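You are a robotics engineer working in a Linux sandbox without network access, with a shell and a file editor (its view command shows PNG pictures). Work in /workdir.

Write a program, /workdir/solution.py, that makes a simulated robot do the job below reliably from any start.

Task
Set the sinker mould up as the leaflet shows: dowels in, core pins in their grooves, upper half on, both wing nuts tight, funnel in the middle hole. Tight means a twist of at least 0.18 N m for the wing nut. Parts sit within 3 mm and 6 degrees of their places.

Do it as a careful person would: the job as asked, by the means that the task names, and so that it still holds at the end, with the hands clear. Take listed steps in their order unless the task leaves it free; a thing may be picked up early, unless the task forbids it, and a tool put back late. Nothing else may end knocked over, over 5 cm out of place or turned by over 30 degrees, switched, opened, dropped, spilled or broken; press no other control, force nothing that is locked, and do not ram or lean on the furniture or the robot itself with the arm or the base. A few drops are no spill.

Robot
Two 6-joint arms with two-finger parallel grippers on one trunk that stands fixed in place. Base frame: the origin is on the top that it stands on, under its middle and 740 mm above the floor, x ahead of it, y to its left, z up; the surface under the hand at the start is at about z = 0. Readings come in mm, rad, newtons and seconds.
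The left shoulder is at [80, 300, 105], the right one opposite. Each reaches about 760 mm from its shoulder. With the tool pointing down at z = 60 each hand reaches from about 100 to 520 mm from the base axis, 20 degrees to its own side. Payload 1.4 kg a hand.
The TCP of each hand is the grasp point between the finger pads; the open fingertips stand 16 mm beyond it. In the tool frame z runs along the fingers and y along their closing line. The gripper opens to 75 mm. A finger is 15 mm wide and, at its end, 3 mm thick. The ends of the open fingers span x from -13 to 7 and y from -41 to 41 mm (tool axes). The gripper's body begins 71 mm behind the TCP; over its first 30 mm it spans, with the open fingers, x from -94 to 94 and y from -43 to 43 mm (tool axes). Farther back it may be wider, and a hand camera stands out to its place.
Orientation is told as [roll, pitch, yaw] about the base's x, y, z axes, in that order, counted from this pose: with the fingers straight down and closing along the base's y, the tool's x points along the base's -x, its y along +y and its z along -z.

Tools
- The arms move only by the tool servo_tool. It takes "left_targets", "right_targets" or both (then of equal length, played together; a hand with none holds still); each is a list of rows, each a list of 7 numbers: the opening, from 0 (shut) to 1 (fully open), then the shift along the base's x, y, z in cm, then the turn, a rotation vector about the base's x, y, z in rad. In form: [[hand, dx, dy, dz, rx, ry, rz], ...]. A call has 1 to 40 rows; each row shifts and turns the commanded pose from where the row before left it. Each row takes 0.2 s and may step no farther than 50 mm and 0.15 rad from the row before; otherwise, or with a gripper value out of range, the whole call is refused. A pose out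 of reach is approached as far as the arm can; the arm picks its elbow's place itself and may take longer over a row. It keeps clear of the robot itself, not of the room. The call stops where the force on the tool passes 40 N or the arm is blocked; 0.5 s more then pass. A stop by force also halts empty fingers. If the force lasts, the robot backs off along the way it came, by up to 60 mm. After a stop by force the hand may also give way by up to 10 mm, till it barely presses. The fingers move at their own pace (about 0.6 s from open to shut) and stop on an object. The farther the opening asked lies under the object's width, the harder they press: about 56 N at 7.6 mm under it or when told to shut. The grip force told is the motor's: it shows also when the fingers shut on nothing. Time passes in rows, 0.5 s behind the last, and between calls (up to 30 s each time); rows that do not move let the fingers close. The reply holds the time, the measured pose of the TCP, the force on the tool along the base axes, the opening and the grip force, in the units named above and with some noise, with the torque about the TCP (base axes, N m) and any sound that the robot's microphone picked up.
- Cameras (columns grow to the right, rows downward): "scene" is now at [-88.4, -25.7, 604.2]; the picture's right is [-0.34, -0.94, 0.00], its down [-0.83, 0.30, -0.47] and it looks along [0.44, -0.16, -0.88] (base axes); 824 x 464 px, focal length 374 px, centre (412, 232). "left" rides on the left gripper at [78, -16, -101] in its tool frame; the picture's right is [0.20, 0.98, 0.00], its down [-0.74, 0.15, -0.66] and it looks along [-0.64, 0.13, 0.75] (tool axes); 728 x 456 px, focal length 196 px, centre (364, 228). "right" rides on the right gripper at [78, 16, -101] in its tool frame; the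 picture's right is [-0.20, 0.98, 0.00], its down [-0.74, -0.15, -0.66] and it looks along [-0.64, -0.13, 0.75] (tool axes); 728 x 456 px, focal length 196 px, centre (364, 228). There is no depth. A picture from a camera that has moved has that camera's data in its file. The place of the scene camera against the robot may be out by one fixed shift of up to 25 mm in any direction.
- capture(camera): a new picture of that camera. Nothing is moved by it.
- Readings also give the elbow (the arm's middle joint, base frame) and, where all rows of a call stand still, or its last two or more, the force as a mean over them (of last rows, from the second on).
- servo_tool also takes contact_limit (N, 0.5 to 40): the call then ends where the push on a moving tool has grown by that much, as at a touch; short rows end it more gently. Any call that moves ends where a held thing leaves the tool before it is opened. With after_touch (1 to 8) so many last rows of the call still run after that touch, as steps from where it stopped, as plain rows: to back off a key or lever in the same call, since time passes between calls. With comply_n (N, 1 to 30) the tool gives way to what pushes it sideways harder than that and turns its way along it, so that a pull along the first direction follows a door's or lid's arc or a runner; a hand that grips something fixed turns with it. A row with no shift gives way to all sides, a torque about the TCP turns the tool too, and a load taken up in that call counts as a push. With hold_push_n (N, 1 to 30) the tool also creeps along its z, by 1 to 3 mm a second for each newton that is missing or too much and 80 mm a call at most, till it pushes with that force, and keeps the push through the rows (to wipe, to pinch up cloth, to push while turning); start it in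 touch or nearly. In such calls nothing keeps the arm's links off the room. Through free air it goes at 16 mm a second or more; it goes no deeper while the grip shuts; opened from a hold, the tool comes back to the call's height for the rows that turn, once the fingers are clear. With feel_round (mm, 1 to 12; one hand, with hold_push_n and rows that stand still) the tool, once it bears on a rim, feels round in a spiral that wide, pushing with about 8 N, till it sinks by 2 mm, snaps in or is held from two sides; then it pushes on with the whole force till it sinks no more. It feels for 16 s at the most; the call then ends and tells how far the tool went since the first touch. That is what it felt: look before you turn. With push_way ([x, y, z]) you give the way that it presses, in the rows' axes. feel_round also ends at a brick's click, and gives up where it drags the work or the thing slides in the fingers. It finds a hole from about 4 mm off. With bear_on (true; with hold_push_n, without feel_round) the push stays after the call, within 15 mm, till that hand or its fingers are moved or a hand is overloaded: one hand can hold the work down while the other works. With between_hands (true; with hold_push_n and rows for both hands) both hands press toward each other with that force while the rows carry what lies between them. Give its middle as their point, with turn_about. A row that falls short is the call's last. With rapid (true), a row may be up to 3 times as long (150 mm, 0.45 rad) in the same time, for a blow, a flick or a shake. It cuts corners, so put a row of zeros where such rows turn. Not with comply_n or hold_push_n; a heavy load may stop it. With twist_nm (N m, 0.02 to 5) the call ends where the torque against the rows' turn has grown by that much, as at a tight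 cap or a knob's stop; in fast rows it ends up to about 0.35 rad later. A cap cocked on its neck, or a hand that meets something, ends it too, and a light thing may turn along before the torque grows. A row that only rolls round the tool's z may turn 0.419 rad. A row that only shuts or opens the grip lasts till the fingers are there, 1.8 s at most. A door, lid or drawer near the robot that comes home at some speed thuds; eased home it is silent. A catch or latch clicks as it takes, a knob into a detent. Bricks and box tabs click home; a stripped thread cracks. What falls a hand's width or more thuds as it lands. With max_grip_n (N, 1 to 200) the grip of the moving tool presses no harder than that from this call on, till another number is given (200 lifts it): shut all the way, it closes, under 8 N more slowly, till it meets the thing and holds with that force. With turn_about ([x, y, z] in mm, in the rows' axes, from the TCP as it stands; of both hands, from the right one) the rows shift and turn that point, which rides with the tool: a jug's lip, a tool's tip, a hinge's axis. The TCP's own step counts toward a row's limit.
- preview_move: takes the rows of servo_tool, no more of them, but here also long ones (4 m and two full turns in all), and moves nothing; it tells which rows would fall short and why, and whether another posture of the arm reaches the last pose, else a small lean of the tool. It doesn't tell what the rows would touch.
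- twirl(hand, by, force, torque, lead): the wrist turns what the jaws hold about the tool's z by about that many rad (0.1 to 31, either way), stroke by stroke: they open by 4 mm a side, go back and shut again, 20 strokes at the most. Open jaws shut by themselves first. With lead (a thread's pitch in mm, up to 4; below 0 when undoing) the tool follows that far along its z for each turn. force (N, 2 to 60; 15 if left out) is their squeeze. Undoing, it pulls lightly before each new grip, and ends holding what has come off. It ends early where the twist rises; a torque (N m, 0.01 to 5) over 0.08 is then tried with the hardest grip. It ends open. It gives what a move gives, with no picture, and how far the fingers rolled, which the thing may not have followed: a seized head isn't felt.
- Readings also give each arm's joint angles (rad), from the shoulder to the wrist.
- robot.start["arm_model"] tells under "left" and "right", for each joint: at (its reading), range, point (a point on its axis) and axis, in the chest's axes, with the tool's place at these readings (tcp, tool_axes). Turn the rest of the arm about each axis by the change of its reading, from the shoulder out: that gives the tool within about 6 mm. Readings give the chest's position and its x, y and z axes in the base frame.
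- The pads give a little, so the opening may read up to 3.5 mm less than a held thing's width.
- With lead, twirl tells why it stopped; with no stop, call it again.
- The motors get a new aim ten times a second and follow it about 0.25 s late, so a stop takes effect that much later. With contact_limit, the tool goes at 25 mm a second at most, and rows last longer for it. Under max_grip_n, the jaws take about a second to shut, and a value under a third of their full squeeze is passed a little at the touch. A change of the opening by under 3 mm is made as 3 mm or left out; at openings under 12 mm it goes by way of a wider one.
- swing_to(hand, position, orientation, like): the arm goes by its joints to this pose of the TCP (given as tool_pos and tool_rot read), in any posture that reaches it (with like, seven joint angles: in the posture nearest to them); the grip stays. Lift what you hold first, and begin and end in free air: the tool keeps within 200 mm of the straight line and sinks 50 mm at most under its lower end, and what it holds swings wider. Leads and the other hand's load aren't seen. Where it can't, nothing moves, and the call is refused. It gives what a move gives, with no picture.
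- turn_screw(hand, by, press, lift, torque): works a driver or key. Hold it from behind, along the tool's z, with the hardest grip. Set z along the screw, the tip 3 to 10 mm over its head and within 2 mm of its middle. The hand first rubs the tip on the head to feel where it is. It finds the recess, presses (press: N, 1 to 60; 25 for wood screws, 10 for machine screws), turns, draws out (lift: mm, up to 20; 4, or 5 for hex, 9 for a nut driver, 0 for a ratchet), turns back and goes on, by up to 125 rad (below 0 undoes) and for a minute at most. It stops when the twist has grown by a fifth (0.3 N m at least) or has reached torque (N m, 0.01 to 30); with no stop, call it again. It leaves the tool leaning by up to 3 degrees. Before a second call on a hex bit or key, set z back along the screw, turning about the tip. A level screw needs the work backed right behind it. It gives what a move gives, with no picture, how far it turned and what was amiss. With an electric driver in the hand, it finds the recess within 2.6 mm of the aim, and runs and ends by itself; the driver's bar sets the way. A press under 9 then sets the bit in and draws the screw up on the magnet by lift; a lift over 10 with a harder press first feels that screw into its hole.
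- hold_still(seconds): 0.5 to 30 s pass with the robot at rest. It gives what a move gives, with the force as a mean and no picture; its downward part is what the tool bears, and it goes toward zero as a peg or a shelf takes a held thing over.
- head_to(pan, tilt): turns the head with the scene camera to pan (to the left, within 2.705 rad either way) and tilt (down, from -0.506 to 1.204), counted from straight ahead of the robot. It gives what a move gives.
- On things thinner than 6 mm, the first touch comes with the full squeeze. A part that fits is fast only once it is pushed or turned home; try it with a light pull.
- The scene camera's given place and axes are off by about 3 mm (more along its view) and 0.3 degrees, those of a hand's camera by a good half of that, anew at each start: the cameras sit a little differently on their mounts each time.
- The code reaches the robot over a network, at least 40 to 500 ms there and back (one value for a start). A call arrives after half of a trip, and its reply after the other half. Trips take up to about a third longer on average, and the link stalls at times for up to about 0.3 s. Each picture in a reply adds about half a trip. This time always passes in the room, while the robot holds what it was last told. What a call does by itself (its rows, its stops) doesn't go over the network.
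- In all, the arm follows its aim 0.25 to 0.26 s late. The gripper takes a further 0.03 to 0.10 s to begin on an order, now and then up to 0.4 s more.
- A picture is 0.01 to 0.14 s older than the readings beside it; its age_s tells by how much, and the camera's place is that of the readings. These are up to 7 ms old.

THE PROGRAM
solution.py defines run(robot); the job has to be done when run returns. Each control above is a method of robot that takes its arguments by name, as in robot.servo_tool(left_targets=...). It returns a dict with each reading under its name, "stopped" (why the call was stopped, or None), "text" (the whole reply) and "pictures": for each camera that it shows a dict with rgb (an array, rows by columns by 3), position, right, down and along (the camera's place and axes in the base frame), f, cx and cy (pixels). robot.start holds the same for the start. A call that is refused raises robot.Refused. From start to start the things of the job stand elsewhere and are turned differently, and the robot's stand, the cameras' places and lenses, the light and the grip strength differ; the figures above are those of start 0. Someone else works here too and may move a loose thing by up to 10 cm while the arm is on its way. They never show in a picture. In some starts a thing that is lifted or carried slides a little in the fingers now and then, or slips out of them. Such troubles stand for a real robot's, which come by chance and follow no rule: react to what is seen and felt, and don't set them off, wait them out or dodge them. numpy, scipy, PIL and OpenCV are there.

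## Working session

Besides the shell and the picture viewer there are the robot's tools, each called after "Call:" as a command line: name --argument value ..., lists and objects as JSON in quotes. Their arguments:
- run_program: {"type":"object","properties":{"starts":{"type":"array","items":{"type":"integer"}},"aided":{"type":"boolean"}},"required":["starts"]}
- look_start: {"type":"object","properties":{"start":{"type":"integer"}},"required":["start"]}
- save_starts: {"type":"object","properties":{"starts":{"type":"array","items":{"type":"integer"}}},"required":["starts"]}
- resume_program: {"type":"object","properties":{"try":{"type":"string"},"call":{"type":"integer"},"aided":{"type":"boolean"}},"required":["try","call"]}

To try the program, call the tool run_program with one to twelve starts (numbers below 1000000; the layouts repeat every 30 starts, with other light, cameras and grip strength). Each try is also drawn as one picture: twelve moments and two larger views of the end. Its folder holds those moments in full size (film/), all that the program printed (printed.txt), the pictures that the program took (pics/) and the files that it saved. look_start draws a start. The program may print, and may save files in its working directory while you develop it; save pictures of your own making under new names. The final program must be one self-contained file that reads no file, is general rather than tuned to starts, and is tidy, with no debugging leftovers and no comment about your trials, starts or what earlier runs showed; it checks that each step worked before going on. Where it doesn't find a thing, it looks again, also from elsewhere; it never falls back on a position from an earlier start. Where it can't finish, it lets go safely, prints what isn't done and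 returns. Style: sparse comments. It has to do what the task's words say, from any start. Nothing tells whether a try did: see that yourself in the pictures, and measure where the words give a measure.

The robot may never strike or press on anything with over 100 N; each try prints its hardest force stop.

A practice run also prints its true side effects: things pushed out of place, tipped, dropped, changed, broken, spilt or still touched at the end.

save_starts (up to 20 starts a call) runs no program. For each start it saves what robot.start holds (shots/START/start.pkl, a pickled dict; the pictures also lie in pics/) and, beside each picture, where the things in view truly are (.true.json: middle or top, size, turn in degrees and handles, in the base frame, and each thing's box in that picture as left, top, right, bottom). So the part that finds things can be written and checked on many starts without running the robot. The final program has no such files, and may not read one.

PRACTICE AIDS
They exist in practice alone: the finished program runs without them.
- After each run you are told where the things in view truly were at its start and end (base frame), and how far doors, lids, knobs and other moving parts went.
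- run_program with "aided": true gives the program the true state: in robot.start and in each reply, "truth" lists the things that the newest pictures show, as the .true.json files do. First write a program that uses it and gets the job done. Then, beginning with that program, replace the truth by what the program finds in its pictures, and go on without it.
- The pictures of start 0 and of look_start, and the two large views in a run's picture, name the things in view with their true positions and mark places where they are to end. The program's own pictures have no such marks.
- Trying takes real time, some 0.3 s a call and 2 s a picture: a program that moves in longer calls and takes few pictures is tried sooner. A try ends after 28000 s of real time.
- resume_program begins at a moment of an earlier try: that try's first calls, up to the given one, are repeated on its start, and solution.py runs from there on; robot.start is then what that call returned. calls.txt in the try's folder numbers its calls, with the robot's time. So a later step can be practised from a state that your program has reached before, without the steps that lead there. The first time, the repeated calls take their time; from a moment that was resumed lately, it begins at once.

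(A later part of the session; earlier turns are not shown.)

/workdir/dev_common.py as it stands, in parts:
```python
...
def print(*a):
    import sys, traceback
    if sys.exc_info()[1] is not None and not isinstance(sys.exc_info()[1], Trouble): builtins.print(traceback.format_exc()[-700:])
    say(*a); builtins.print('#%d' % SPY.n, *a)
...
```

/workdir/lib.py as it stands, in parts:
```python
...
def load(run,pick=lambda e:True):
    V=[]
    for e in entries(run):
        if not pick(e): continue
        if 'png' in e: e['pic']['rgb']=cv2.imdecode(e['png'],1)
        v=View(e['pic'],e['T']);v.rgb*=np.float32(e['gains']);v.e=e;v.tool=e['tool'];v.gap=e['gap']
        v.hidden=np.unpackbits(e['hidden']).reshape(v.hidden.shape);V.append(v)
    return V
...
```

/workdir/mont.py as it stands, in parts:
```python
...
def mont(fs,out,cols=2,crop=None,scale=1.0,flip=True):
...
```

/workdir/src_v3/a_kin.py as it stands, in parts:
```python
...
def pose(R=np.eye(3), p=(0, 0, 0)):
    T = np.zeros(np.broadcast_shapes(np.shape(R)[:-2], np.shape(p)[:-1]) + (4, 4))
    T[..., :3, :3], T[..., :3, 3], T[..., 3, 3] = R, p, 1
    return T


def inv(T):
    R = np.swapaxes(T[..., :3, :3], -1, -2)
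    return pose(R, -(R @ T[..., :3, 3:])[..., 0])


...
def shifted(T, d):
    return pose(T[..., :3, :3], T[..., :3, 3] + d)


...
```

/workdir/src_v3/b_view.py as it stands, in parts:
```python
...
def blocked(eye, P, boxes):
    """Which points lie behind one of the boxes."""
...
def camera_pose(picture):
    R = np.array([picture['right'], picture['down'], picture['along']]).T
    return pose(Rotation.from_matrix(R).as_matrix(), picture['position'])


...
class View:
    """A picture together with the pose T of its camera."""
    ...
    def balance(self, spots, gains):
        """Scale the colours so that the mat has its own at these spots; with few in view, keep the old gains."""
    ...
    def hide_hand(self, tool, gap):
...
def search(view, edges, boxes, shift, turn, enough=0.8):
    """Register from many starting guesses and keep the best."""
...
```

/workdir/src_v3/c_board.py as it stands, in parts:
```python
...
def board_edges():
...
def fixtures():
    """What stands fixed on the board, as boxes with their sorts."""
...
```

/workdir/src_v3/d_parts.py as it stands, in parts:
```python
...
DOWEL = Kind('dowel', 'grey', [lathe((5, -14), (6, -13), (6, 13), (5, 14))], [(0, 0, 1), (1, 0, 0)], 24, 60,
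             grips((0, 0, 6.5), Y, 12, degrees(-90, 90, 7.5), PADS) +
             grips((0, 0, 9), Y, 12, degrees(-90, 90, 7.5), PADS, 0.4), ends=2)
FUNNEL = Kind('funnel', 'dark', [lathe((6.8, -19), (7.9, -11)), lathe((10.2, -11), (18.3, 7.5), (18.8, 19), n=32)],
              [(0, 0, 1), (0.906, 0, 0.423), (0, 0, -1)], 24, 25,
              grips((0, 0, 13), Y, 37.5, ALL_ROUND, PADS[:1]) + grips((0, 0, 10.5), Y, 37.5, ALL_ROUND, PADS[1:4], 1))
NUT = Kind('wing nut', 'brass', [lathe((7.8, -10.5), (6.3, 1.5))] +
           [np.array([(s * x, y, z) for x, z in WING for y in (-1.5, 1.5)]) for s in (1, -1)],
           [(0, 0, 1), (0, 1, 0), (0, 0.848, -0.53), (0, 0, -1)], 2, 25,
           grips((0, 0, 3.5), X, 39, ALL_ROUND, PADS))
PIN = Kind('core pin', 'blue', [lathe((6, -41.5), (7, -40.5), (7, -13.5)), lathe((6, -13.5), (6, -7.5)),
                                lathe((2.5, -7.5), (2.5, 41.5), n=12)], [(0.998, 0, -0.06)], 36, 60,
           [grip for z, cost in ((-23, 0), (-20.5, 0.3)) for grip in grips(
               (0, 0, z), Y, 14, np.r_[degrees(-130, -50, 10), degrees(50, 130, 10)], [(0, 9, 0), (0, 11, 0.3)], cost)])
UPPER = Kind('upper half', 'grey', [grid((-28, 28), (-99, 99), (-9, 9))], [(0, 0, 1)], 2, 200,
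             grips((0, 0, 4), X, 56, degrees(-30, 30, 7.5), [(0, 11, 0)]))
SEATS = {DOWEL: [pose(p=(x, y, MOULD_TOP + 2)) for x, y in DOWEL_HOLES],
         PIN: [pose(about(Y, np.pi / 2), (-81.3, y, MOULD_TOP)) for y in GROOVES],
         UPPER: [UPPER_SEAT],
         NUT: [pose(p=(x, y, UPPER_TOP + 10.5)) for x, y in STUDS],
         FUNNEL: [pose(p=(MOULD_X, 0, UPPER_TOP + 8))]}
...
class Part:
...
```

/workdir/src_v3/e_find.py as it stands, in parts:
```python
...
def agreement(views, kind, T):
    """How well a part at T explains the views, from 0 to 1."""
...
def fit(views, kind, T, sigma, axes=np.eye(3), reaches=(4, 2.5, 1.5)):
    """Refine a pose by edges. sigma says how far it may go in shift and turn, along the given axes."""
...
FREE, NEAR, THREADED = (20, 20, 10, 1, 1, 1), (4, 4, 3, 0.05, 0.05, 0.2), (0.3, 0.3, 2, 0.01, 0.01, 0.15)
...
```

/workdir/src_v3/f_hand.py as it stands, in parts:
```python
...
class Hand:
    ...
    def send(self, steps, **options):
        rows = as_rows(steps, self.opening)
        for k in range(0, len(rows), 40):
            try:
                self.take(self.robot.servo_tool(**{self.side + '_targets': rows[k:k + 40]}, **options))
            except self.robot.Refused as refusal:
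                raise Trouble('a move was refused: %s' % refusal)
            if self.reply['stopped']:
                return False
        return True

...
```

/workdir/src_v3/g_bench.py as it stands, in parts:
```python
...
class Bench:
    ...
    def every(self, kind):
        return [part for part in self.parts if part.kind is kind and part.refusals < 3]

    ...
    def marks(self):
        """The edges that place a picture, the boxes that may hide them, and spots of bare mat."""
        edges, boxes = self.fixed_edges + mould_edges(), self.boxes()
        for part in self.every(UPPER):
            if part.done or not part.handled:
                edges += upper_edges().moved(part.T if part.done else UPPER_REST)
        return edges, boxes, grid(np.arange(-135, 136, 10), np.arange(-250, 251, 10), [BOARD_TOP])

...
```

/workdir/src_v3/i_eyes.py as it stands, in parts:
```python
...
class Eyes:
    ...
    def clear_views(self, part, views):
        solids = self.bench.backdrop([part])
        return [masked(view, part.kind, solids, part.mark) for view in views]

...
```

```bash
cd /workdir && cat runs/051_start385/printed.txt; awk '{print $1,$2,$4}' runs/051_start385/calls.txt | sed -n '290,400p' | tr '\n' ';' | sed 's/servo_tool/s/g; s/capture/C/g'; echo; ls runs/051_start385/pics/*.png | xargs -n1 basename | sed 's/.png//' | awk -F_ '$1>280' | tr '\n' ' '; cat mont.py
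```

```text
Setback: the upper half slipped out of the fingers.
The mould is set up.
290 378.8 C;291 379.8 s;292 380.6 s;293 381.6 s;294 382.5 s;295 382.6 C;296 384.8 s;297 387.0 s;298 388.5 s;299 389.7 s;300 390.6 s;301 390.8 C;302 395.7 s;303 395.9 C;304 399.4 s;305 399.6 C;306 403.8 s;307 404.0 C;308 414.3 s;309 420.6 s;310 420.8 C;311 422.0 s;312 422.9 s;313 423.8 s;314 424.6 s;315 425.5 s;316 427.0 s;317 427.1 C;318 428.4 s;319 429.2 s;320 430.1 s;321 431.0 s;322 432.6 s;323 432.8 C;324 434.1 s;325 434.9 s;326 435.8 s;327 436.6 s;328 438.3 s;329 438.4 C;330 440.2 s;331 440.4 C;332 441.7 s;333 441.9 C;334 448.1 s;335 448.2 C;336 449.2 s;337 450.2 s;338 451.2 s;339 452.1 s;340 453.8 s;341 453.9 C;342 455.3 s;343 456.6 s;344 459.5 s;345 459.7 C;346 464.3 s;347 464.4 C;348 468.0 s;349 468.2 C;350 469.2 s;351 470.1 s;352 471.0 s;353 471.8 s;354 472.8 s;355 473.1 C;356 475.1 s;357 475.2 C;358 476.4 s;359 476.6 C;360 479.4 s;361 479.6 C;362 480.6 s;363 481.4 s;364 482.3 s;365 483.1 s;366 483.3 C;367 484.4 s;368 485.3 s;369 486.2 s;370 487.1 s;371 487.9 s;372 488.8 s;373 489.7 s;374 490.5 s;375 490.7 C;376 492.9 s;377 493.1 C;378 499.0 s;379 500.3 s;380 501.6 s;381 502.8 s;382 503.0 C;383 507.6 s;384 507.8 C;385 511.4 s;386 511.6 C;387 513.0 s;388 513.2 C;389 514.2 s;390 515.6 s;391 517.1 s;392 518.5 s;393 520.0 s;394 521.5 s;395 522.9 s;396 524.4 s;397 525.8 s;398 527.3 s;399 528.8 s;400 530.2 s;
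282_left 293_left 300_left 302_left 305_left 307_left 309_left 311_left 313_left 320_left 322_left 324_left 326_left 331_left 338_left 340_left 342_left 344_left 348_right 355_right 361_right 368_right 370_right 372_right 374_right 380_right 384_right 387_right 389_right 395_right 397_right 399_right 401_right 406_right 416_right 418_right 423_right 425_right 428_right 430_right 452_right 458_right 465_right 472_right 478_right 485_right 491_right 498_right 504_right 526_right 548_right 557_right 559_right 561_right 563_right 568_left 574_left 576_left 578_left 580_left 590_left 594_left 597_left 599_left 606_left 608_left 610_left 612_left 622_left 626_left 628_left 630_left 637_left 639_left 641_left 643_left 652_left 657_left 667_left 672_left 675_left 677_left 679_left 700_left 707_left 713_left 719_left 726_left 732_left 738_left 745_left 751_left 773_left 794_left 803_left 805_left 810_right 817_right 819_right 821_right 824_right 829_right 838_right 841_right 845_right 847_right 849_right 851_right 853_right 855_right 857_right 859_right 862_right 864_right 867_left 873_left 875_left 877_left 884_left 886_left 888_left 890_left 892_left import cv2,numpy as np,sys
def mont(fs,out,cols=2,crop=None,scale=1.0,flip=True):
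    ims=[]
    for f in fs:
        im=cv2.imread(f) if isinstance(f,str) else f
        if flip and not (isinstance(f,str) and 'scene' in f): im=im[::-1,::-1]
        if crop: im=im[crop[1]:crop[3],crop[0]:crop[2]]
        im=cv2.resize(im,None,fx=scale,fy=scale,interpolation=cv2.INTER_CUBIC)
        if isinstance(f,str): cv2.putText(im,f.split('/')[-1][:-4],(4,14),0,0.5,(0,255,0),1)
        ims.append(im)
    h=max(i.shape[0] for i in ims); w=max(i.shape[1] for i in ims)
    ims=[cv2.copyMakeBorder(i,0,h-i.shape[0],0,w-i.shape[1],0) for i in ims]
    while len(ims)%cols: ims.append(np.zeros_like(ims[0]))
    cv2.imwrite(out,np.vstack([np.hstack(ims[i:i+cols]) for i in range(0,len(ims),cols)]))
```

```bash
cd /workdir && python3 -c "
from mont import mont
import glob
d='runs/051_start385/pics/'
f=lambda ns:[glob.glob(d+'%03d_*.png'%n)[0] for n in ns]
mont(f([305,307,311,320,322,324,326,331,338,340,342,344]),'o.png',cols=3,crop=(130,60,600,400),scale=0.9)
mont(f([888,890,892,884]),'/tmp/o2.png',cols=2)
"; cat lib.py; sed -n 1,257p src/e_find.py | head -200
```

```text
import glob,pickle
for f in sorted(glob.glob('/workdir/src/[a-y]_*.py')): exec(compile(open(f).read(),f,'exec'))
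np.set_printoptions(precision=2,suppress=True,linewidth=170)
DEG=vec(1,1,1,57.3,57.3,57.3)
from mont import mont
def views(run,tag=None):
    out=[]
    for e in pickle.load(open(f'/workdir/runs/{run}/log.pkl','rb')):
        if tag is not None and not e['tag'].startswith(tag): continue
        v=View(e["pic"],e["T"]);v.rgb*=np.float32(e.get("gains",1));v.e=e;v.tool=e['tool'];v.gap=e['gap']
        if e['tool'] is not None: v.hide_hand(e['tool'],e['gap'])
        out.append(v)
    return out
def ortho(v,T,half,res=.1,grid=5,gamma=.8):
    a,b=np.meshgrid(np.arange(-half[0],half[0],res),np.arange(half[1],-half[1],-res))
    im=sample(v.e['pic']['rgb'].astype('f4'),v.project(apply(T,np.stack([a,b,a*0],-1))))
    im=(255*np.clip(im[:,:,::-1]/255,0,1)**gamma).astype(np.uint8).copy()
    for t in np.arange(-200,200,grid):
        for u in np.arange(-200,200,grid): cv2.circle(im,(int((t+half[0])/res),int((half[1]-u)/res)),1 if t and u else 2,(0,255,0),-1)
    return im
def zoom(v,P,r=40,k=5,marks=(),gamma=.8):
    c=np.round(v.project(vec(*P))).astype(int)
    M=np.array([[k,0,(r-c[0])*k+(k-1)/2],[0,k,(r-c[1])*k+(k-1)/2]],float)
    im=cv2.warpAffine((255*(v.e['pic']['rgb'][:,:,::-1]/255.)**gamma).astype(np.uint8),M,(2*r*k,2*r*k),flags=cv2.INTER_CUBIC)
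    for i,m in enumerate(marks):
        for u in v.project(m): cv2.circle(im,tuple(np.clip(np.round((M@[*u,1])*16),-1e6,1e6).astype(int)),14,[(0,255,0),(255,0,255),(255,255,0)][i%3],-1,cv2.LINE_AA,4)
    return im[::-1,::-1].copy() if v.tool is not None else im
def entries(run):
    with open(f'/workdir/runs/{run}/log.pkl','rb') as f:
        while True:
            try: e=pickle.load(f)
            except EOFError: return
            yield from (e if isinstance(e,list) else [e])
def load(run,pick=lambda e:True):
    V=[]
    for e in entries(run):
        if not pick(e): continue
        if 'png' in e: e['pic']['rgb']=cv2.imdecode(e['png'],1)
        v=View(e['pic'],e['T']);v.rgb*=np.float32(e['gains']);v.e=e;v.tool=e['tool'];v.gap=e['gap']
        v.hidden=np.unpackbits(e['hidden']).reshape(v.hidden.shape);V.append(v)
    return V
def crop(v,P,mm=32,size=150,image=None,marks=()):
    c=v.project(vec(*P)); d=apply(inv(v.T),vec(*P))[2]; k=size/(2*mm*v.f/d)
    M=np.array([[k,0,size/2-c[0]*k],[0,k,size/2-c[1]*k]])
    im=cv2.warpAffine(np.clip(v.rgb[:,:,::-1]*1.2 if image is None else image,0,255).astype('u1'),M,(size,size),flags=cv2.INTER_CUBIC)
    if im.ndim==2: im=cv2.cvtColor(im,cv2.COLOR_GRAY2BGR)
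    for i,m in enumerate(marks):
        for u in v.project(m): cv2.circle(im,tuple(np.clip(np.round((M@[*u,1])*16),-1e6,1e6).astype(int)),8,[(0,255,0),(255,0,255),(255,255,0)][i%3],-1,cv2.LINE_AA,4)
    return im[::-1,::-1].copy() if v.tool is not None else im


# ---------------------------------------------------------------- seeing the loose parts

def ramp(x, zero, one):
    return np.clip((x - zero) / (one - zero), 0, 1)


def likeness(view, kind):
    """How much each pixel has the kind's colour, from 0 to 1."""
    if kind not in view.maps:
        r, g, b = np.moveaxis(view.rgb + 6, -1, 0)
        warm, level = np.log(r / b), (r + g + b) / 3
        on_metal = np.zeros_like(view.hidden)
        view.fill(on_metal, grid((MOULD_X - 26, MOULD_X + 26), (-97, 97), (MOULD_TOP, UPPER_TOP)))
        if kind is NUT:
            like = ramp(np.log(g / b) + 0.3 * on_metal, 0.5, 0.8)
            glare = ramp(np.maximum(g, view.picture['rgb'][..., 1]), 225, 245) * (1 - on_metal)
            for shine in [ramp(g, 190, 215)] + [glare] * 8:
                like = np.maximum(like, shine * cv2.dilate(like, np.ones((5, 5), np.uint8)))
        elif kind is PIN:
            like = ramp((b - g) / np.maximum(cv2.dilate(b - g, np.ones((7, 7), np.uint8)), 45), 0.2, 0.8)
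        elif kind is FUNNEL:
            like = np.maximum(ramp(warm, 0.5, 0.2) * ramp(level + 28 * on_metal, 125, 95), ramp(r, 60, 40))
        else:
            like = ramp(warm, 0.48, 0.16) * ramp(level, 35, 55)
            like = ramp(like, np.minimum(cv2.blur(like, (55, 55)), 0.4), 1)
        view.maps[kind] = like.astype(np.float32)
    return view.maps[kind]


def coloured(kind, T):
    """The pieces of a part that show its colour. A dowel's lower sides only mirror what is round it."""
    if kind is DOWEL:
        if abs(T[2, 2]) > 0.7:
            return [apply(T, lathe((5.3, 14 * np.sign(T[2, 2]))))]
        return [apply(T, lathe((4.5, -13.7), (4.5, 13.7))) + 2 * Z]
    if kind is FUNNEL and UPPER_TOP < T[2, 3] < UPPER_TOP + 12:
        return [np.maximum(apply(T, kind.pieces[1]), (-np.inf, -np.inf, UPPER_TOP))]
    return [apply(T, piece) for piece in kind.pieces[:1 if kind is PIN else None]]


def outline(view, pieces):
    """The edges of the silhouette of convex pieces."""
    rows, hulls = [], []
    for P in pieces:
        uv = view.project(P)
        corner = cv2.convexHull(uv.astype(np.float32), returnPoints=False)[:, 0]
        a, b = P[corner], P[np.roll(corner, -1)]
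        ends = np.cumsum(norm(b - a))
        s = np.arange(0.5, ends[-1], max(1.3, ends[-1] / 120))
        k = np.searchsorted(ends, s)
        tangent = unit(b - a)[k]
        point = b[k] - (ends[k] - s)[:, None] * tangent
        outward = unit(np.cross(tangent, point - view.T[:3, 3]))
        outward *= np.sign(np.sum(outward * (point - P.mean(0)), 1))[:, None]
        rows.append(np.c_[point, tangent, outward, np.zeros((len(s), 6))])
        hulls.append((uv[corner], unit(uv[np.roll(corner, -1)] - uv[corner])[:, ::-1] * (1, -1)))
    for i, own in enumerate(rows):
        uv = view.project(own[:, :3] + 0.8 * own[:, 6:9])
        covered = [np.all(np.sum((uv[:, None] - a) * n, -1) < 0, 1) for j, (a, n) in enumerate(hulls) if j != i]
        rows[i] = own[~np.any(covered, 0)] if covered else own
    return Edges(np.vstack(rows))


def in_front(points, eye, centre):
    """The part of a convex solid that lies no deeper in the view than a small thing at the centre."""
    depth = (points - centre) @ unit(centre - eye) - 5
    a, b = np.nonzero((depth[:, None] < 0) & (depth > 0))
    cuts = points[a] + (points[b] - points[a]) * (depth[a] / (depth[a] - depth[b]))[:, None]
    return np.vstack([points[depth < 0], cuts])


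def masked(view, kind, solids, centre=None):
    """A copy of the view that leaves out what has the kind's colour too, or stands in front of the centre."""
    out = copy.copy(view)
    out.hidden = np.zeros_like(view.hidden)
    probes = None if centre is None else centre + kind.radius * 0.5 * vec(X, -X, Y, -Y, 0 * Z)
    for points, colour, solid in solids:
        if colour in kind.mistaken:
            view.fill(out.hidden, points)
        elif solid and probes is not None and blocked(view.T[:3, 3], probes, [solid]).any():
            view.fill(out.hidden, in_front(points, view.T[:3, 3], centre))
        elif colour == 'bright' and kind is FUNNEL:
            view.fill(out.hidden, points, 0)
    out.hidden = cv2.dilate(out.hidden, np.ones((4, 4), np.uint8)) | view.hidden
    return out


def overlap(view, kind, pieces):
    """Pixel counts (right colour in the silhouette, seen in it, stray round it, unseen) and where the colour pulls."""
    uvs = [view.project(P) for P in pieces]
    pad = int(5 * view.f / max(apply(inv(view.T), pieces[0][0])[2], 40)) + 2
    low = np.clip(np.vstack(uvs).min(0) - pad, 0, view.size).astype(int)
    high = np.clip(np.vstack(uvs).max(0) + pad + 1, 0, view.size).astype(int)
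    if np.any(high <= low):
        return np.zeros(4), np.zeros(2)
    window = np.s_[low[1]:high[1], low[0]:high[0]]
    tells = view.hidden[window] == 0
    inside = np.zeros(tells.shape, np.uint8)
    for uv in uvs:
        cv2.fillConvexPoly(inside, cv2.convexHull(np.round((uv - low) * 16).astype(np.int32)), 1, shift=4)
    near = cv2.dilate(inside, np.ones((2 * pad + 1, 2 * pad + 1), np.uint8))
    whole = inside.sum()
    like, inside = likeness(view, kind)[window] * near * tells, (inside * tells).astype(np.float32)
    hit, a, b = np.sum(like * inside), cv2.moments(inside), cv2.moments(like)
    pull = vec(b['m10'], b['m01']) / max(b['m00'], 1) - vec(a['m10'], a['m01']) / max(a['m00'], 1)
    return vec(hit, a['m00'], b['m00'] - hit, whole - a['m00']), pull * (min(a['m00'], b['m00']) > 4)


def markings(kind, T):
    """Edges on a part that has to be told from the mould, whose colour it shares; else None."""
    if kind is UPPER:
        return upper_edges().moved(T)
    if kind is DOWEL and abs(T[2, 2]) > 0.9 and T[2, 3] > MOULD_TOP - 3:
        return ellipse((0, 0, 14 * np.sign(T[2, 2])), 4.4, 4.4, BRIGHT, 32).moved(T)
    return None


def matches(view, kind, T, reach):
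    """The part's edges that should show in the view, and those found there."""
    edges = markings(kind, T)
    if edges is not None:
        view, middle = view.whole, edges.point.mean(0)
        edges = view.visible(edges)
        if kind is UPPER:
            return edges, view.match(edges, reach)
        face = np.median(sample(view.rgb, view.project(middle + lathe((1.2, 0), (2.5, 0), n=8))), axis=0)
        unlike = cv2.transform(cv2.absdiff(view.rgb, (*map(float, face), 0)), np.full((1, 3), 1 / 3))
        return edges, view.match(edges, reach, 0.2, 1 / (1 + (unlike / 10) ** 2))
    edges = outline(view, coloured(kind, T))
    if kind is FUNNEL:
        edges.rows[:, 9:12] = DULL
        if unit(apply(inv(T), view.T[:3, 3]) - 19 * Z)[2] > 0.3:
            edges += ellipse((0, 0, 19), 16.3, 16.3, DARK, 90).moved(T)
        edges = view.whole.visible(edges)
        return edges, view.whole.match(edges, reach, 4)
    edges = view.visible(edges)
    return edges, view.match(edges, reach, 0.2, likeness(view, kind))


def edge_share(views, kind, T):
    fitting = seen = 0
    for view in views:
        edges, found = matches(view, kind, T, 1.5)
        fitting, seen = fitting + np.sum(abs(view.misfit(*found, T[:3, 3])[0]) < 1), seen + len(edges.rows)
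    return fitting / (seen + 5)


def coverage(views, kind, T):
    """How well the silhouette of a part at T covers the patches of its colour, from 0 to 1."""
    patches = [(kind, coloured(kind, T))] + [(NUT, [apply(T, PIN.pieces[1])])] * (kind is PIN)
    hit, area, stray, unseen = np.sum([overlap(view, *patch)[0] for view in views for patch in patches], 0)
    return hit / (area + stray + 0.15 * unseen + 8)


def agreement(views, kind, T):
    """How well a part at T explains the views, from 0 to 1."""
    if markings(kind, T) is not None:
        return edge_share(views, kind, T)
    if kind is FUNNEL:
        return (coverage(views, kind, T) + edge_share(views, kind, T)) / 2
    return coverage(views, kind, T)


def centred(views, kind, T, rise):
    """T shifted so that the silhouettes sit on the coloured patches; rise is how free its height is."""
    pieces, rows, wanted = coloured(kind, T), [np.diag([0.05, 0.05, 1 / rise])], [np.zeros(3)]
    for view in views:
        pull = overlap(view, kind, pieces)[1]
        if pull.any():
            middle = pieces[0].mean(0)
            rows.append((view.project(middle + np.eye(3)) - view.project(middle)).T)
            wanted.append(pull)
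    return shifted(T, np.linalg.lstsq(np.vstack(rows), np.concatenate(wanted), rcond=None)[0])


def fit(views, kind, T, sigma, axes=np.eye(3), reaches=(4, 2.5, 1.5)):
    """Refine a pose by edges. sigma says how far it may go in shift and turn, along the given axes."""
    start, both = T, np.kron(np.eye(2), axes)
    info = both @ np.diag(np.array(sigma, float) ** -2) @ both.T
    for reach in reaches:
        found = [matches(view, kind, T, reach)[1] for view in views]
        anchor = inv(T)
        for scale in (2.0, 1.2, 0.8):
            parts = [view.misfit(apply(T @ anchor, P), n, uv, T[:3, 3]) for view, (P, n, uv) in zip(views, found)]
            r, J = (np.concatenate(column) for column in zip(*parts))
            T = nudged(T, robust_step(r, J, max(scale * reach, 1.8), info, gap_to(start, T), 1.5)[0])
    return T


RESTING, ROLLING = (20, 20, 0.15, 0.003, 0.003, 1), (20, 20, 0.15, 0.2, 0.003, 1)
FREE, NEAR, THREADED = (20, 20, 10, 1, 1, 1), (4, 4, 3, 0.05, 0.05, 0.2), (0.3, 0.3, 2, 0.01, 0.01, 0.15)


def grounded(kind, T, relief):
    """T raised or lowered till the part touches what is under it."""
    P = apply(T, kind.points * (0.9, 0.9, 1))
    return shifted(T, Z * np.max(relief.height(P) - apply(T, kind.points)[:, 2]))
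```

View /workdir/o.png

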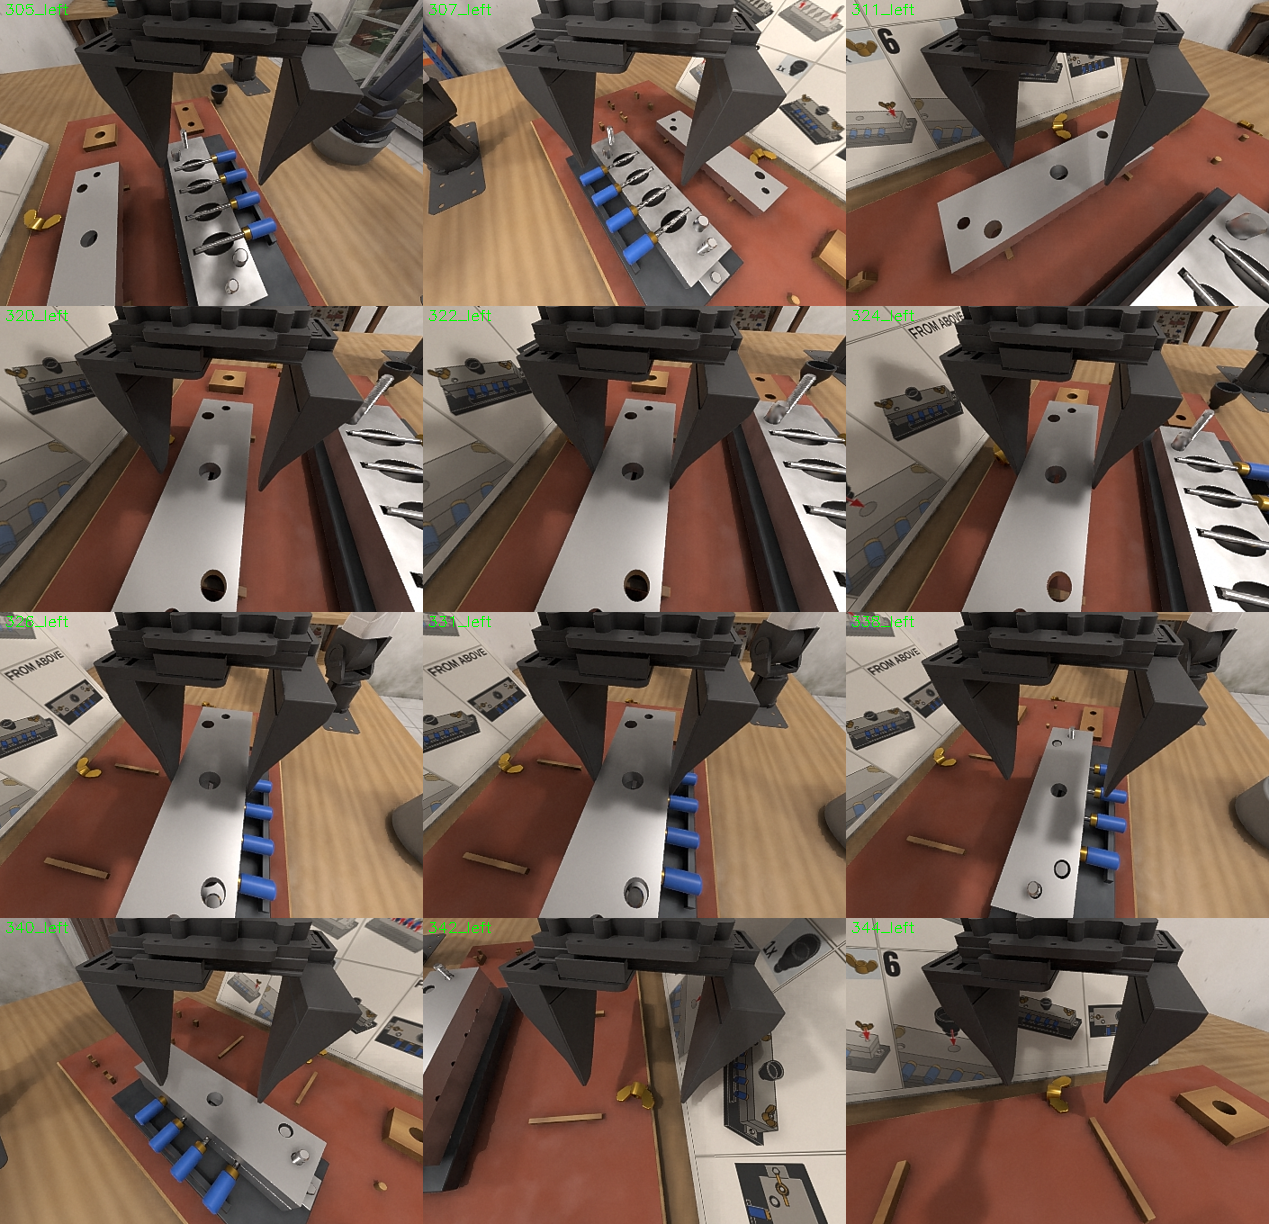

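View /tmp/o2.png

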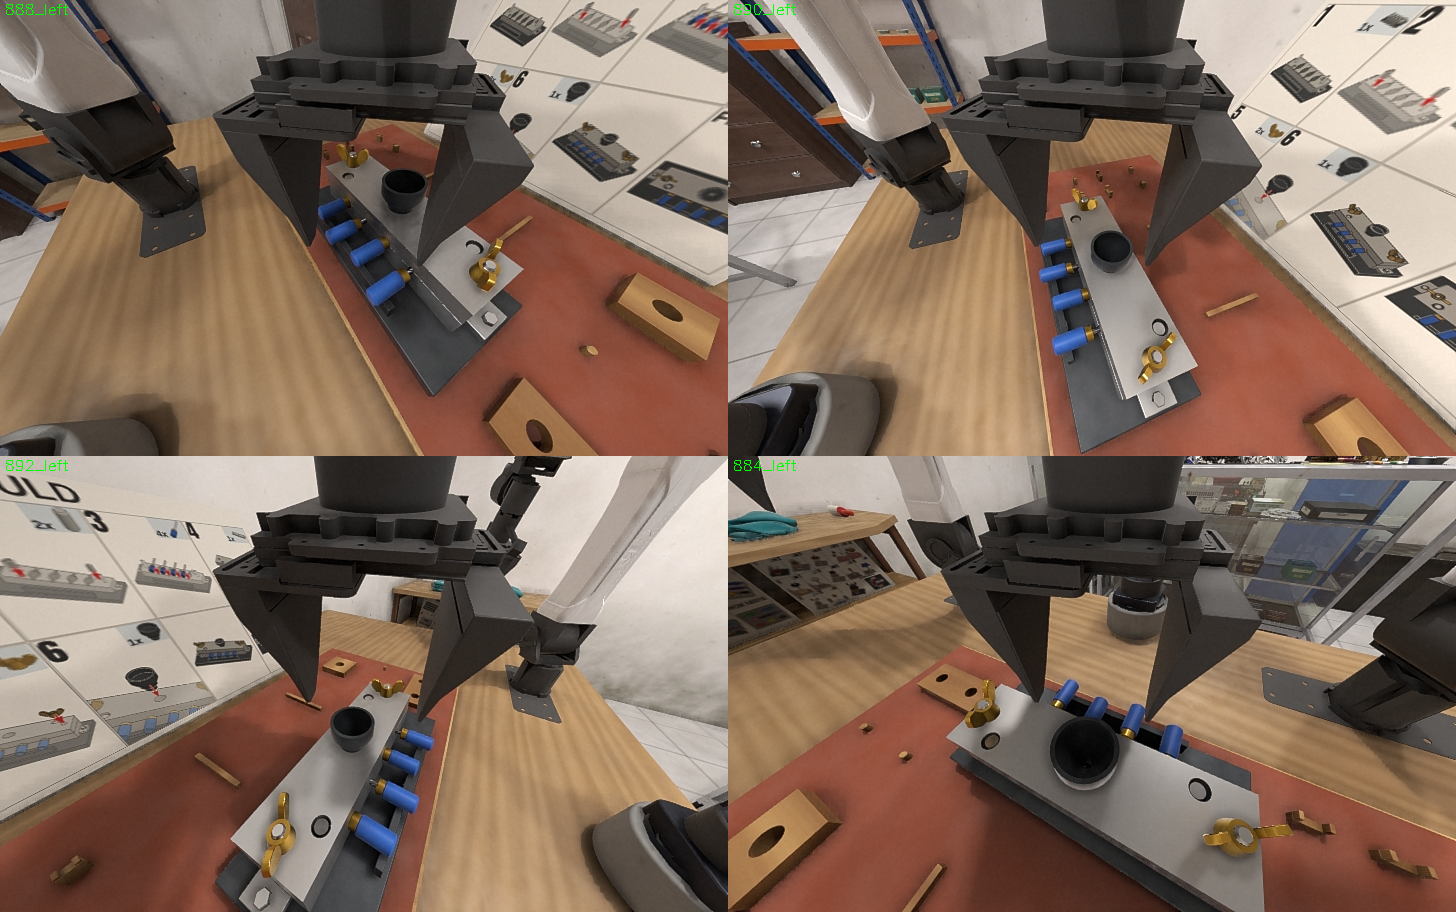

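```bash
cd /workdir && sed -n 200,257p src/e_find.py; cat src/d_parts.py | sed -n 1,161p | grep -n "PIN\|class Part" ; sed -n '/^class Part/,$p' src/d_parts.py; cat runs/051_start385/pics/890_left.json; tail -22 runs/051_start385/calls.txt | tr '\n' ';'; sed -n '/^class View/,/def match/p' src/b_view.py
```

```text
def locate(views, kind, spot, relief, likely=(), again=2):
    """The best pose for a part whose colour shows near the spot, and its agreement with the views."""
    levels = np.unique(relief.height(spot + lathe((0, 0), (min(0.6 * kind.radius, 14), 0), n=8)).round())
    tries = [(shifted(pose(about(Z, yaw)) @ rest, level * Z), RESTING) for level in levels[:3]
             for rest in kind.rests for yaw in circle(1 if kind.round and abs(rest[2, 2]) > 0.99 else 18)]
    if kind is NUT:
        tries += [(pose(about(Z, a) @ about(X, b) @ about(Z, c), (levels[0] + 10) * Z), FREE)
                  for a, b, c in grid(circle(12), degrees(30, 150, 30), degrees(-30, 30, 30))]
    ranked = []
    for T, sigma in tries:
        T = centred(views, kind, shifted(T, (spot - apply(T, kind.mark)) * (1, 1, 0)), sigma[2] / 10)
        score = (coverage if kind is FUNNEL else agreement)(views, kind, T)
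        ranked.append((score + 0.05 * (sigma is RESTING), T, sigma))
    results = [(0, None)]
    for _, T, sigma in sorted(ranked, key=lambda row: -row[0])[:6]:
        T = centred(views, kind, T, sigma[2] / 10)
        if kind is NUT and sigma is RESTING and abs(T[2, 2]) < 0.1:
            T = fit(views, kind, T, ROLLING, np.c_[T[:3, 2], np.cross(Z, T[:3, 2]), Z])
        else:
            T = fit(views, kind, T, sigma)
        loose = [(fit(views, kind, T, FREE, reaches=(3, 2, 1.5)), 0.03 if kind is NUT else 0.06)]
        for T, doubt in [(T, 0.02 * (sigma is FREE))] + loose * (kind is not DOWEL and len(views) > 1):
            doubt += 0.03 * max(abs(grounded(kind, T, relief)[2, 3] - T[2, 3]) - 2, 0)
            results.append((agreement(views, kind, T) - doubt, T))
    held = [T for T in homes(kind) if norm((apply(T, kind.mark) - spot)[:2]) < 14 + 80 * (kind is UPPER)]
    for T in sorted(held, key=lambda T: -agreement(views, kind, T))[:3]:
        T = fit(views, kind, T, THREADED if kind is NUT else NEAR)
        results.append((agreement(views, kind, T) + 0.05, T))
    for T in likely:
        T = fit(views, kind, T, NEAR)
        results.append((agreement(views, kind, T) - 0.05, T))
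    score, T = max(results, key=lambda row: row[0])
    if again and score > 0.15 and norm((apply(T, kind.mark) - spot)[:2]) > 7:
        results.append(locate(views, kind, apply(T, kind.mark), relief, (), again - 1))
    return max(results, key=lambda row: row[0])


def hot_spots(views, kind, relief, cells, count=6):
    """Places where several views show a patch of the kind's colour and size."""
    sizes = {DOWEL: ((28, 5), (8, 7)), NUT: ((9, 10),), FUNNEL: ((18, 15), (32, 15)),
             PIN: ((8, 8),), UPPER: ((18, 30),)}
    ground, best = relief.height(cells), np.zeros(len(cells))
    for height, radius in sizes[kind]:
        P, total, weight = cells + np.outer(ground + height, Z), 0, 0
        for view in views:
            like, scale = likeness(view, kind) * (view.hidden == 0), view.f / norm(P - view.T[:3, 3])
            uv, size = view.project(P).reshape(-1, 100, 2), radius * np.percentile(scale, 97)
            inner, outer = (sample(cv2.GaussianBlur(like, (0, 0), k * size), uv).ravel() for k in (0.5, 2))
            w = view.shows(P) * scale ** 2
            total, weight = total + w * (inner - outer), weight + w
        best = np.maximum(best, total / (weight + 0.2))
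    spots = []
    while len(spots) < count and best.max() > 0.12:
        spots.append(cells[best.argmax()])
        best[norm(cells - spots[-1]) < kind.radius] = 0
    return spots
63:PIN = Kind('core pin', 'blue', [lathe((6, -41.5), (7, -40.5), (7, -13.5)), lathe((6, -13.5), (6, -7.5)),
72:         PIN: [pose(about(Y, np.pi / 2), (-81.3, y, MOULD_TOP)) for y in GROOVES],
76:STORED = {PIN: [pose(about(Y, np.pi / 2), (x, y, 28)) for x, y in PIN_RESTS], UPPER: [UPPER_REST]}
86:class Part:
class Part:
    def __init__(self, kind, T):
        self.kind, self.T, self.views = kind, T, []
        self.handled = self.tight = self.done = False
        self.refusals, self.groove, self.doubted = 0, None, None

    @property
    def place(self):
        return self.T[:3, 3]

    @property
    def mark(self):
        return apply(self.T, self.kind.mark)


# ---------------------------------------------------------------- what the hands must keep clear of

def hand_cloud(gap):
    """Points on the hand's surface, in the tool frame."""
    points = []
    for z in (14, 9, 4, -2, -8, -14, -20, -27, -34, -41, -48, -56):
        thick, back = (np.interp(-z, -FINGER[:, 0], FINGER[:, k]) for k in (1, 2))
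        for x in np.linspace(7, back, int((7 - back) / (4 if z > 0 else 8)) + 2):
            outer = gap / 2 + 1.2 + thick * np.interp(x, (back, 0), (0.6, 1))
            points += [(x, s * y, z) for s in (1, -1) for y in (gap / 2, outer)]
    body = grid(np.linspace(-94, 12, 9), np.linspace(-56, 56, 9), [-62])
    rails = np.vstack([grid([-94], np.linspace(-56, 56, 9), (-76, -90, -105)), grid((-44, 12), (-57, 57), (-80, -105))])
    camera = grid((20, 35, 50, 65, 80, 95), (-29, -15, 0, 15, 29), (-97, -120))
    wrist = lathe((42, -130), (45, -165), (80, -185), (80, -215), n=12) - 44 * X
    return np.vstack([points, body, rails, camera, wrist])


class Relief:
    """The height of everything on the table, also widened by several radii."""

    RADII, REACH = (0, 2, 4, 7, 11, 16), np.array([420, 560])

    def __init__(self, solids, leaflet):
        height = np.zeros(2 * self.REACH, np.float32)
        for P in sorted(solids, key=lambda P: P[:, 2].max()):
            hull = cv2.convexHull(np.round((P[:, :2] + self.REACH)[:, ::-1] * 4).astype(np.int32))
            cv2.fillConvexPoly(height, hull, float(max(P[:, 2].max(), 0)), shift=2)
        if leaflet is not None:
            L = np.float32(inv(leaflet) @ pose(p=(*-self.REACH, 0)))
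            x, y = np.indices(height.shape, np.float32, sparse=True)
            deep, across = (x * row[0] + row[3] + y * row[1] for row in L[:2])
            sheet = np.where((deep > -3) & (abs(across) < 215), np.minimum(deep * 1.45 + 10, 270), 0)
            height = np.maximum(height, sheet.astype(np.float32))
        self.maps = np.repeat(height[None], len(self.RADII), 0)
        for k in range(self.RADII[-1]):
            height = cv2.dilate(height, cv2.getStructuringElement((cv2.MORPH_CROSS, cv2.MORPH_RECT)[k % 2], (3, 3)))
            if k + 1 in self.RADII:
                self.maps[self.RADII.index(k + 1)] = height

    def cell(self, P):
        i, j = (np.clip(P[..., k] + self.REACH[k] + 0.5, 0, 2 * self.REACH[k] - 1).astype(np.int32) for k in (0, 1))
        return i * self.maps[0].shape[1] + j

    def height(self, P, radius=0):
        return self.maps[self.RADII.index(radius)].take(self.cell(P))

    def headroom(self, T, cloud, radii):
        """For each radius, the cloud's least height over what lies that near; more is asked far from the TCP."""
        out, far = np.zeros((len(radii), len(T))), norm(cloud) > 60
        layers = [self.RADII.index(r) + far * (0 < r < 7) * (self.RADII.index(7) - self.RADII.index(r)) for r in radii]
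        cloud, slack = np.float32(cloud), np.float32(0.05 * np.maximum(norm(cloud) - 45, 0))
        for k in range(0, len(T), 300):
            P = np.float32(T[k:k + 300, :3, :3]) @ cloud.T + np.float32(T[k:k + 300, :3, 3:])
            cell, z = self.cell(np.moveaxis(P, 1, 2)), P[:, 2] - slack
            out[:, k:k + 300] = [np.min(z - self.maps.take(cell + layer * self.maps[0].size), -1) for layer in layers]
        return out


def corners(solid):
    T, half = solid
    return apply(T, grid((-1, 1), (-1, 1), (-1, 1)) * half)
{"position": [240.2, -34.5, 249.5], "right": [-0.9675, 0.2502, 0.0369], "down": [0.2203, 0.7617, 0.6094], "along": [0.1244, 0.5977, -0.792], "f": 195.8, "cx": 364.0, "cy": 228.0, "age_s": 0.035}816 1305.3 s capture;817 1306.2 s servo_tool;818 1306.4 s capture;819 1308.4 s servo_tool;820 1309.5 s servo_tool;821 1310.3 s servo_tool;822 1312.0 s servo_tool;823 1313.3 s servo_tool;824 1315.0 s servo_tool;825 1315.2 s capture;826 1321.5 s servo_tool;827 1321.9 s capture;828 1324.3 s servo_tool;829 1324.5 s capture;830 1326.0 s servo_tool;831 1326.3 s capture;832 1331.0 s servo_tool;833 1331.2 s capture;834 1332.6 s servo_tool;835 1333.5 s servo_tool;836 1334.5 s servo_tool;837 1339.2 s servo_tool;class View:
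    """A picture together with the pose T of its camera."""

    def __init__(self, picture, T):
        self.picture, self.rgb = picture, cv2.GaussianBlur(picture['rgb'].astype(np.float32), (0, 0), 0.6)
        self.f, self.centre = picture['f'], vec(picture['cx'] - 0.5, picture['cy'])
        self.size = vec(*self.rgb.shape[1::-1])
        self.T, self.tool, self.maps, self.whole = T, None, {}, self
        self.hidden = np.zeros(self.rgb.shape[:2], np.uint8)

    def project(self, P, T=None):
        Q = apply(inv(self.T if T is None else T), P)
        return self.f * Q[..., :2] / np.maximum(Q[..., 2:], 1e-3) + self.centre

    def shows(self, P, border=3):
        uv = self.project(P)
        ok = np.all((uv > border) & (uv < self.size - 1 - border), axis=-1)
        ij = np.clip(uv, 0, self.size - 1).astype(int)
        return ok & (self.hidden[ij[..., 1], ij[..., 0]] == 0)

    def balance(self, spots, gains):
        """Scale the colours so that the mat has its own at these spots; with few in view, keep the old gains."""
        spots = spots[self.shows(spots)]
        if len(spots) > 60:
            colours = sample(self.rgb, self.project(spots))
            gains = MAT_COLOUR / np.median(colours[colours[:, 0] >= np.median(colours[:, 0]) * 0.85], axis=0)
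        self.rgb *= np.float32(gains)
        return gains

    def fill(self, mask, P, value=1):
        Q = apply(inv(self.T), P)
        if (Q[:, 2] > 8).sum() >= 3:
            hull = cv2.convexHull(np.round(self.project(P[Q[:, 2] > 8]) * 16).astype(np.int32))
            cv2.fillConvexPoly(mask, hull, value, shift=4)

    def hide_hand(self, tool, gap):
        self.tool, self.gap = tool, gap
        for s in (1, -1):
            for levels in (FINGER[:4], FINGER[3:6], FINGER[5:]):
                corners = [(x, s * (gap / 2 + PAD_GIVE + y), z) for z, thick, back in levels
                           for x, y in ((FINGER_FRONT, 0), (FINGER_FRONT, thick + max(0, -z - 30) / 8), (back, 0))]
                self.fill(self.hidden, apply(tool, corners))
        self.fill(self.hidden, apply(tool, [(x, y, z) for x in (-60, 12) for y in (-56, 56) for z in (-62, -200)]))
        self.hidden = cv2.dilate(self.hidden, np.ones((4, 4), np.uint8))

    def visible(self, edges, boxes=()):
        eye = self.T[:3, 3]
        keep = self.shows(edges.point) & (np.sum((eye - edges.point) * edges.facing, 1) >= 0)
        edges = edges[keep]
        return edges[~blocked(eye, edges.point, boxes)]

    def match(self, edges, reach, least=2.5, image=None):
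```

```bash
cd /workdir && cat > t_385.py <<'EOF'
from lib import *
import json
d='runs/051_start385/pics/'
base=pose(p=(-340,-50,0))
class B(Bench):
    def __init__(s):
        s.parts,s.leaflet,s.hands,s.base=[],None,[],base
        s.fixed_edges, s.fixed_boxes = board_edges(), [solid for solid, _ in fixtures()]
b=B()
for kind in (DOWEL,PIN,UPPER,NUT,FUNNEL):
    for T in SEATS[kind]:
        p=Part(kind,T);p.done=p.handled=True;b.parts.append(p)
def get(n):
    f=glob.glob(d+'%03d_*.json'%n)[0]
    pic=json.load(open(f));pic['rgb']=cv2.imread(f[:-4]+'png')[:,:,::-1].copy()
    v=View(pic,base@camera_pose(pic))
    e,bx,mat=b.marks()
    g,s,_=search(v,e,bx,18,0.05)
    v.balance(mat[~blocked(v.T[:3,3],mat,bx)],np.ones(3))
    side=1 if 'left' in f else -1
    cam=pose(np.c_[(0.2*side,0.98,0),(-0.74,0.15*side,-0.66),(-0.64,0.13*side,0.75)],(78,-16*side,-101))
    v.hide_hand(v.T@inv(pose(Rotation.from_matrix(cam[:3,:3]).as_matrix(),cam[:3,3])),75)
    print(n,g,s,v.T[:3,3])
    return v
V={n:get(n) for n in (338,340,884,886,888,890,892)}
eyes=Eyes(b)
if __name__=='__main__':
  for ns in ((890,892),(888,890),(338,340)):
    for p in b.every(PIN):
        vs=eyes.clear_views(p,[V[n] for n in ns])
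        T=fit(vs,PIN,p.T,NEAR)
        print(ns,p.place,'fit',(T-p.T)[:3,3].round(1),'%.2f'%agreement(vs,PIN,T),'|',' '.join('%.2f'%agreement(vs,PIN,shifted(p.T,-o*X)) for o in range(0,10)))
EOF
python3 t_385.py
```

```text
338 436 567 [-78.41  93.64 224.86]
340 484 561 [-134.02  -58.59  223.01]
884 376 451 [-22.32  23.78 201.47]
886 482 681 [-200.71  -33.63  195.92]
888 417 563 [-161.66  -94.42  194.43]
890 356 484 [-109.12  -89.93  240.69]
892 492 578 [-117.1   105.63  218.96]
(890, 892) [-81.3 -49.5  52. ] fit [-1.6 -0.   1.2] 0.53 | 0.44 0.49 0.54 0.60 0.65 0.68 0.70 0.69 0.66 0.60
(890, 892) [-81.3 -16.5  52. ] fit [0.1 0.4 1.5] 0.70 | 0.69 0.68 0.63 0.57 0.51 0.47 0.44 0.42 0.39 0.36
(890, 892) [-81.3  16.5  52. ] fit [-2.  -0.1  1.1] 0.51 | 0.42 0.46 0.50 0.56 0.62 0.66 0.69 0.70 0.70 0.65
(890, 892) [-81.3  49.5  52. ] fit [-0.6 -0.2  1.1] 0.75 | 0.74 0.73 0.68 0.62 0.55 0.50 0.47 0.44 0.41 0.39
(888, 890) [-81.3 -49.5  52. ] fit [-2.3  0.4 -0.9] 0.62 | 0.51 0.55 0.59 0.64 0.69 0.72 0.74 0.74 0.69 0.63
(888, 890) [-81.3 -16.5  52. ] fit [ 0.5  1.3 -0.2] 0.72 | 0.67 0.66 0.61 0.56 0.50 0.46 0.43 0.41 0.39 0.36
(888, 890) [-81.3  16.5  52. ] fit [-1.8  0.8 -0.3] 0.52 | 0.43 0.47 0.51 0.55 0.59 0.62 0.65 0.67 0.66 0.63
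(888, 890) [-81.3  49.5  52. ] fit [-0.7  2.  -1.2] 0.63 | 0.59 0.60 0.58 0.55 0.50 0.47 0.45 0.43 0.40 0.39
(338, 340) [-81.3 -49.5  52. ] fit [-1.8 -0.5  0.9] 0.55 | 0.44 0.49 0.53 0.58 0.62 0.65 0.67 0.66 0.62 0.56
(338, 340) [-81.3 -16.5  52. ] fit [-2.1  0.5  0.8] 0.39 | 0.34 0.36 0.39 0.43 0.49 0.55 0.60 0.64 0.69 0.70
(338, 340) [-81.3  16.5  52. ] fit [-2.9 -0.3  0.8] 0.57 | 0.44 0.47 0.52 0.57 0.62 0.68 0.70 0.71 0.70 0.67
(338, 340) [-81.3  49.5  52. ] fit [-0.6 -0.7  1.4] 0.73 | 0.73 0.72 0.70 0.65 0.59 0.54 0.49 0.45 0.42 0.40
```

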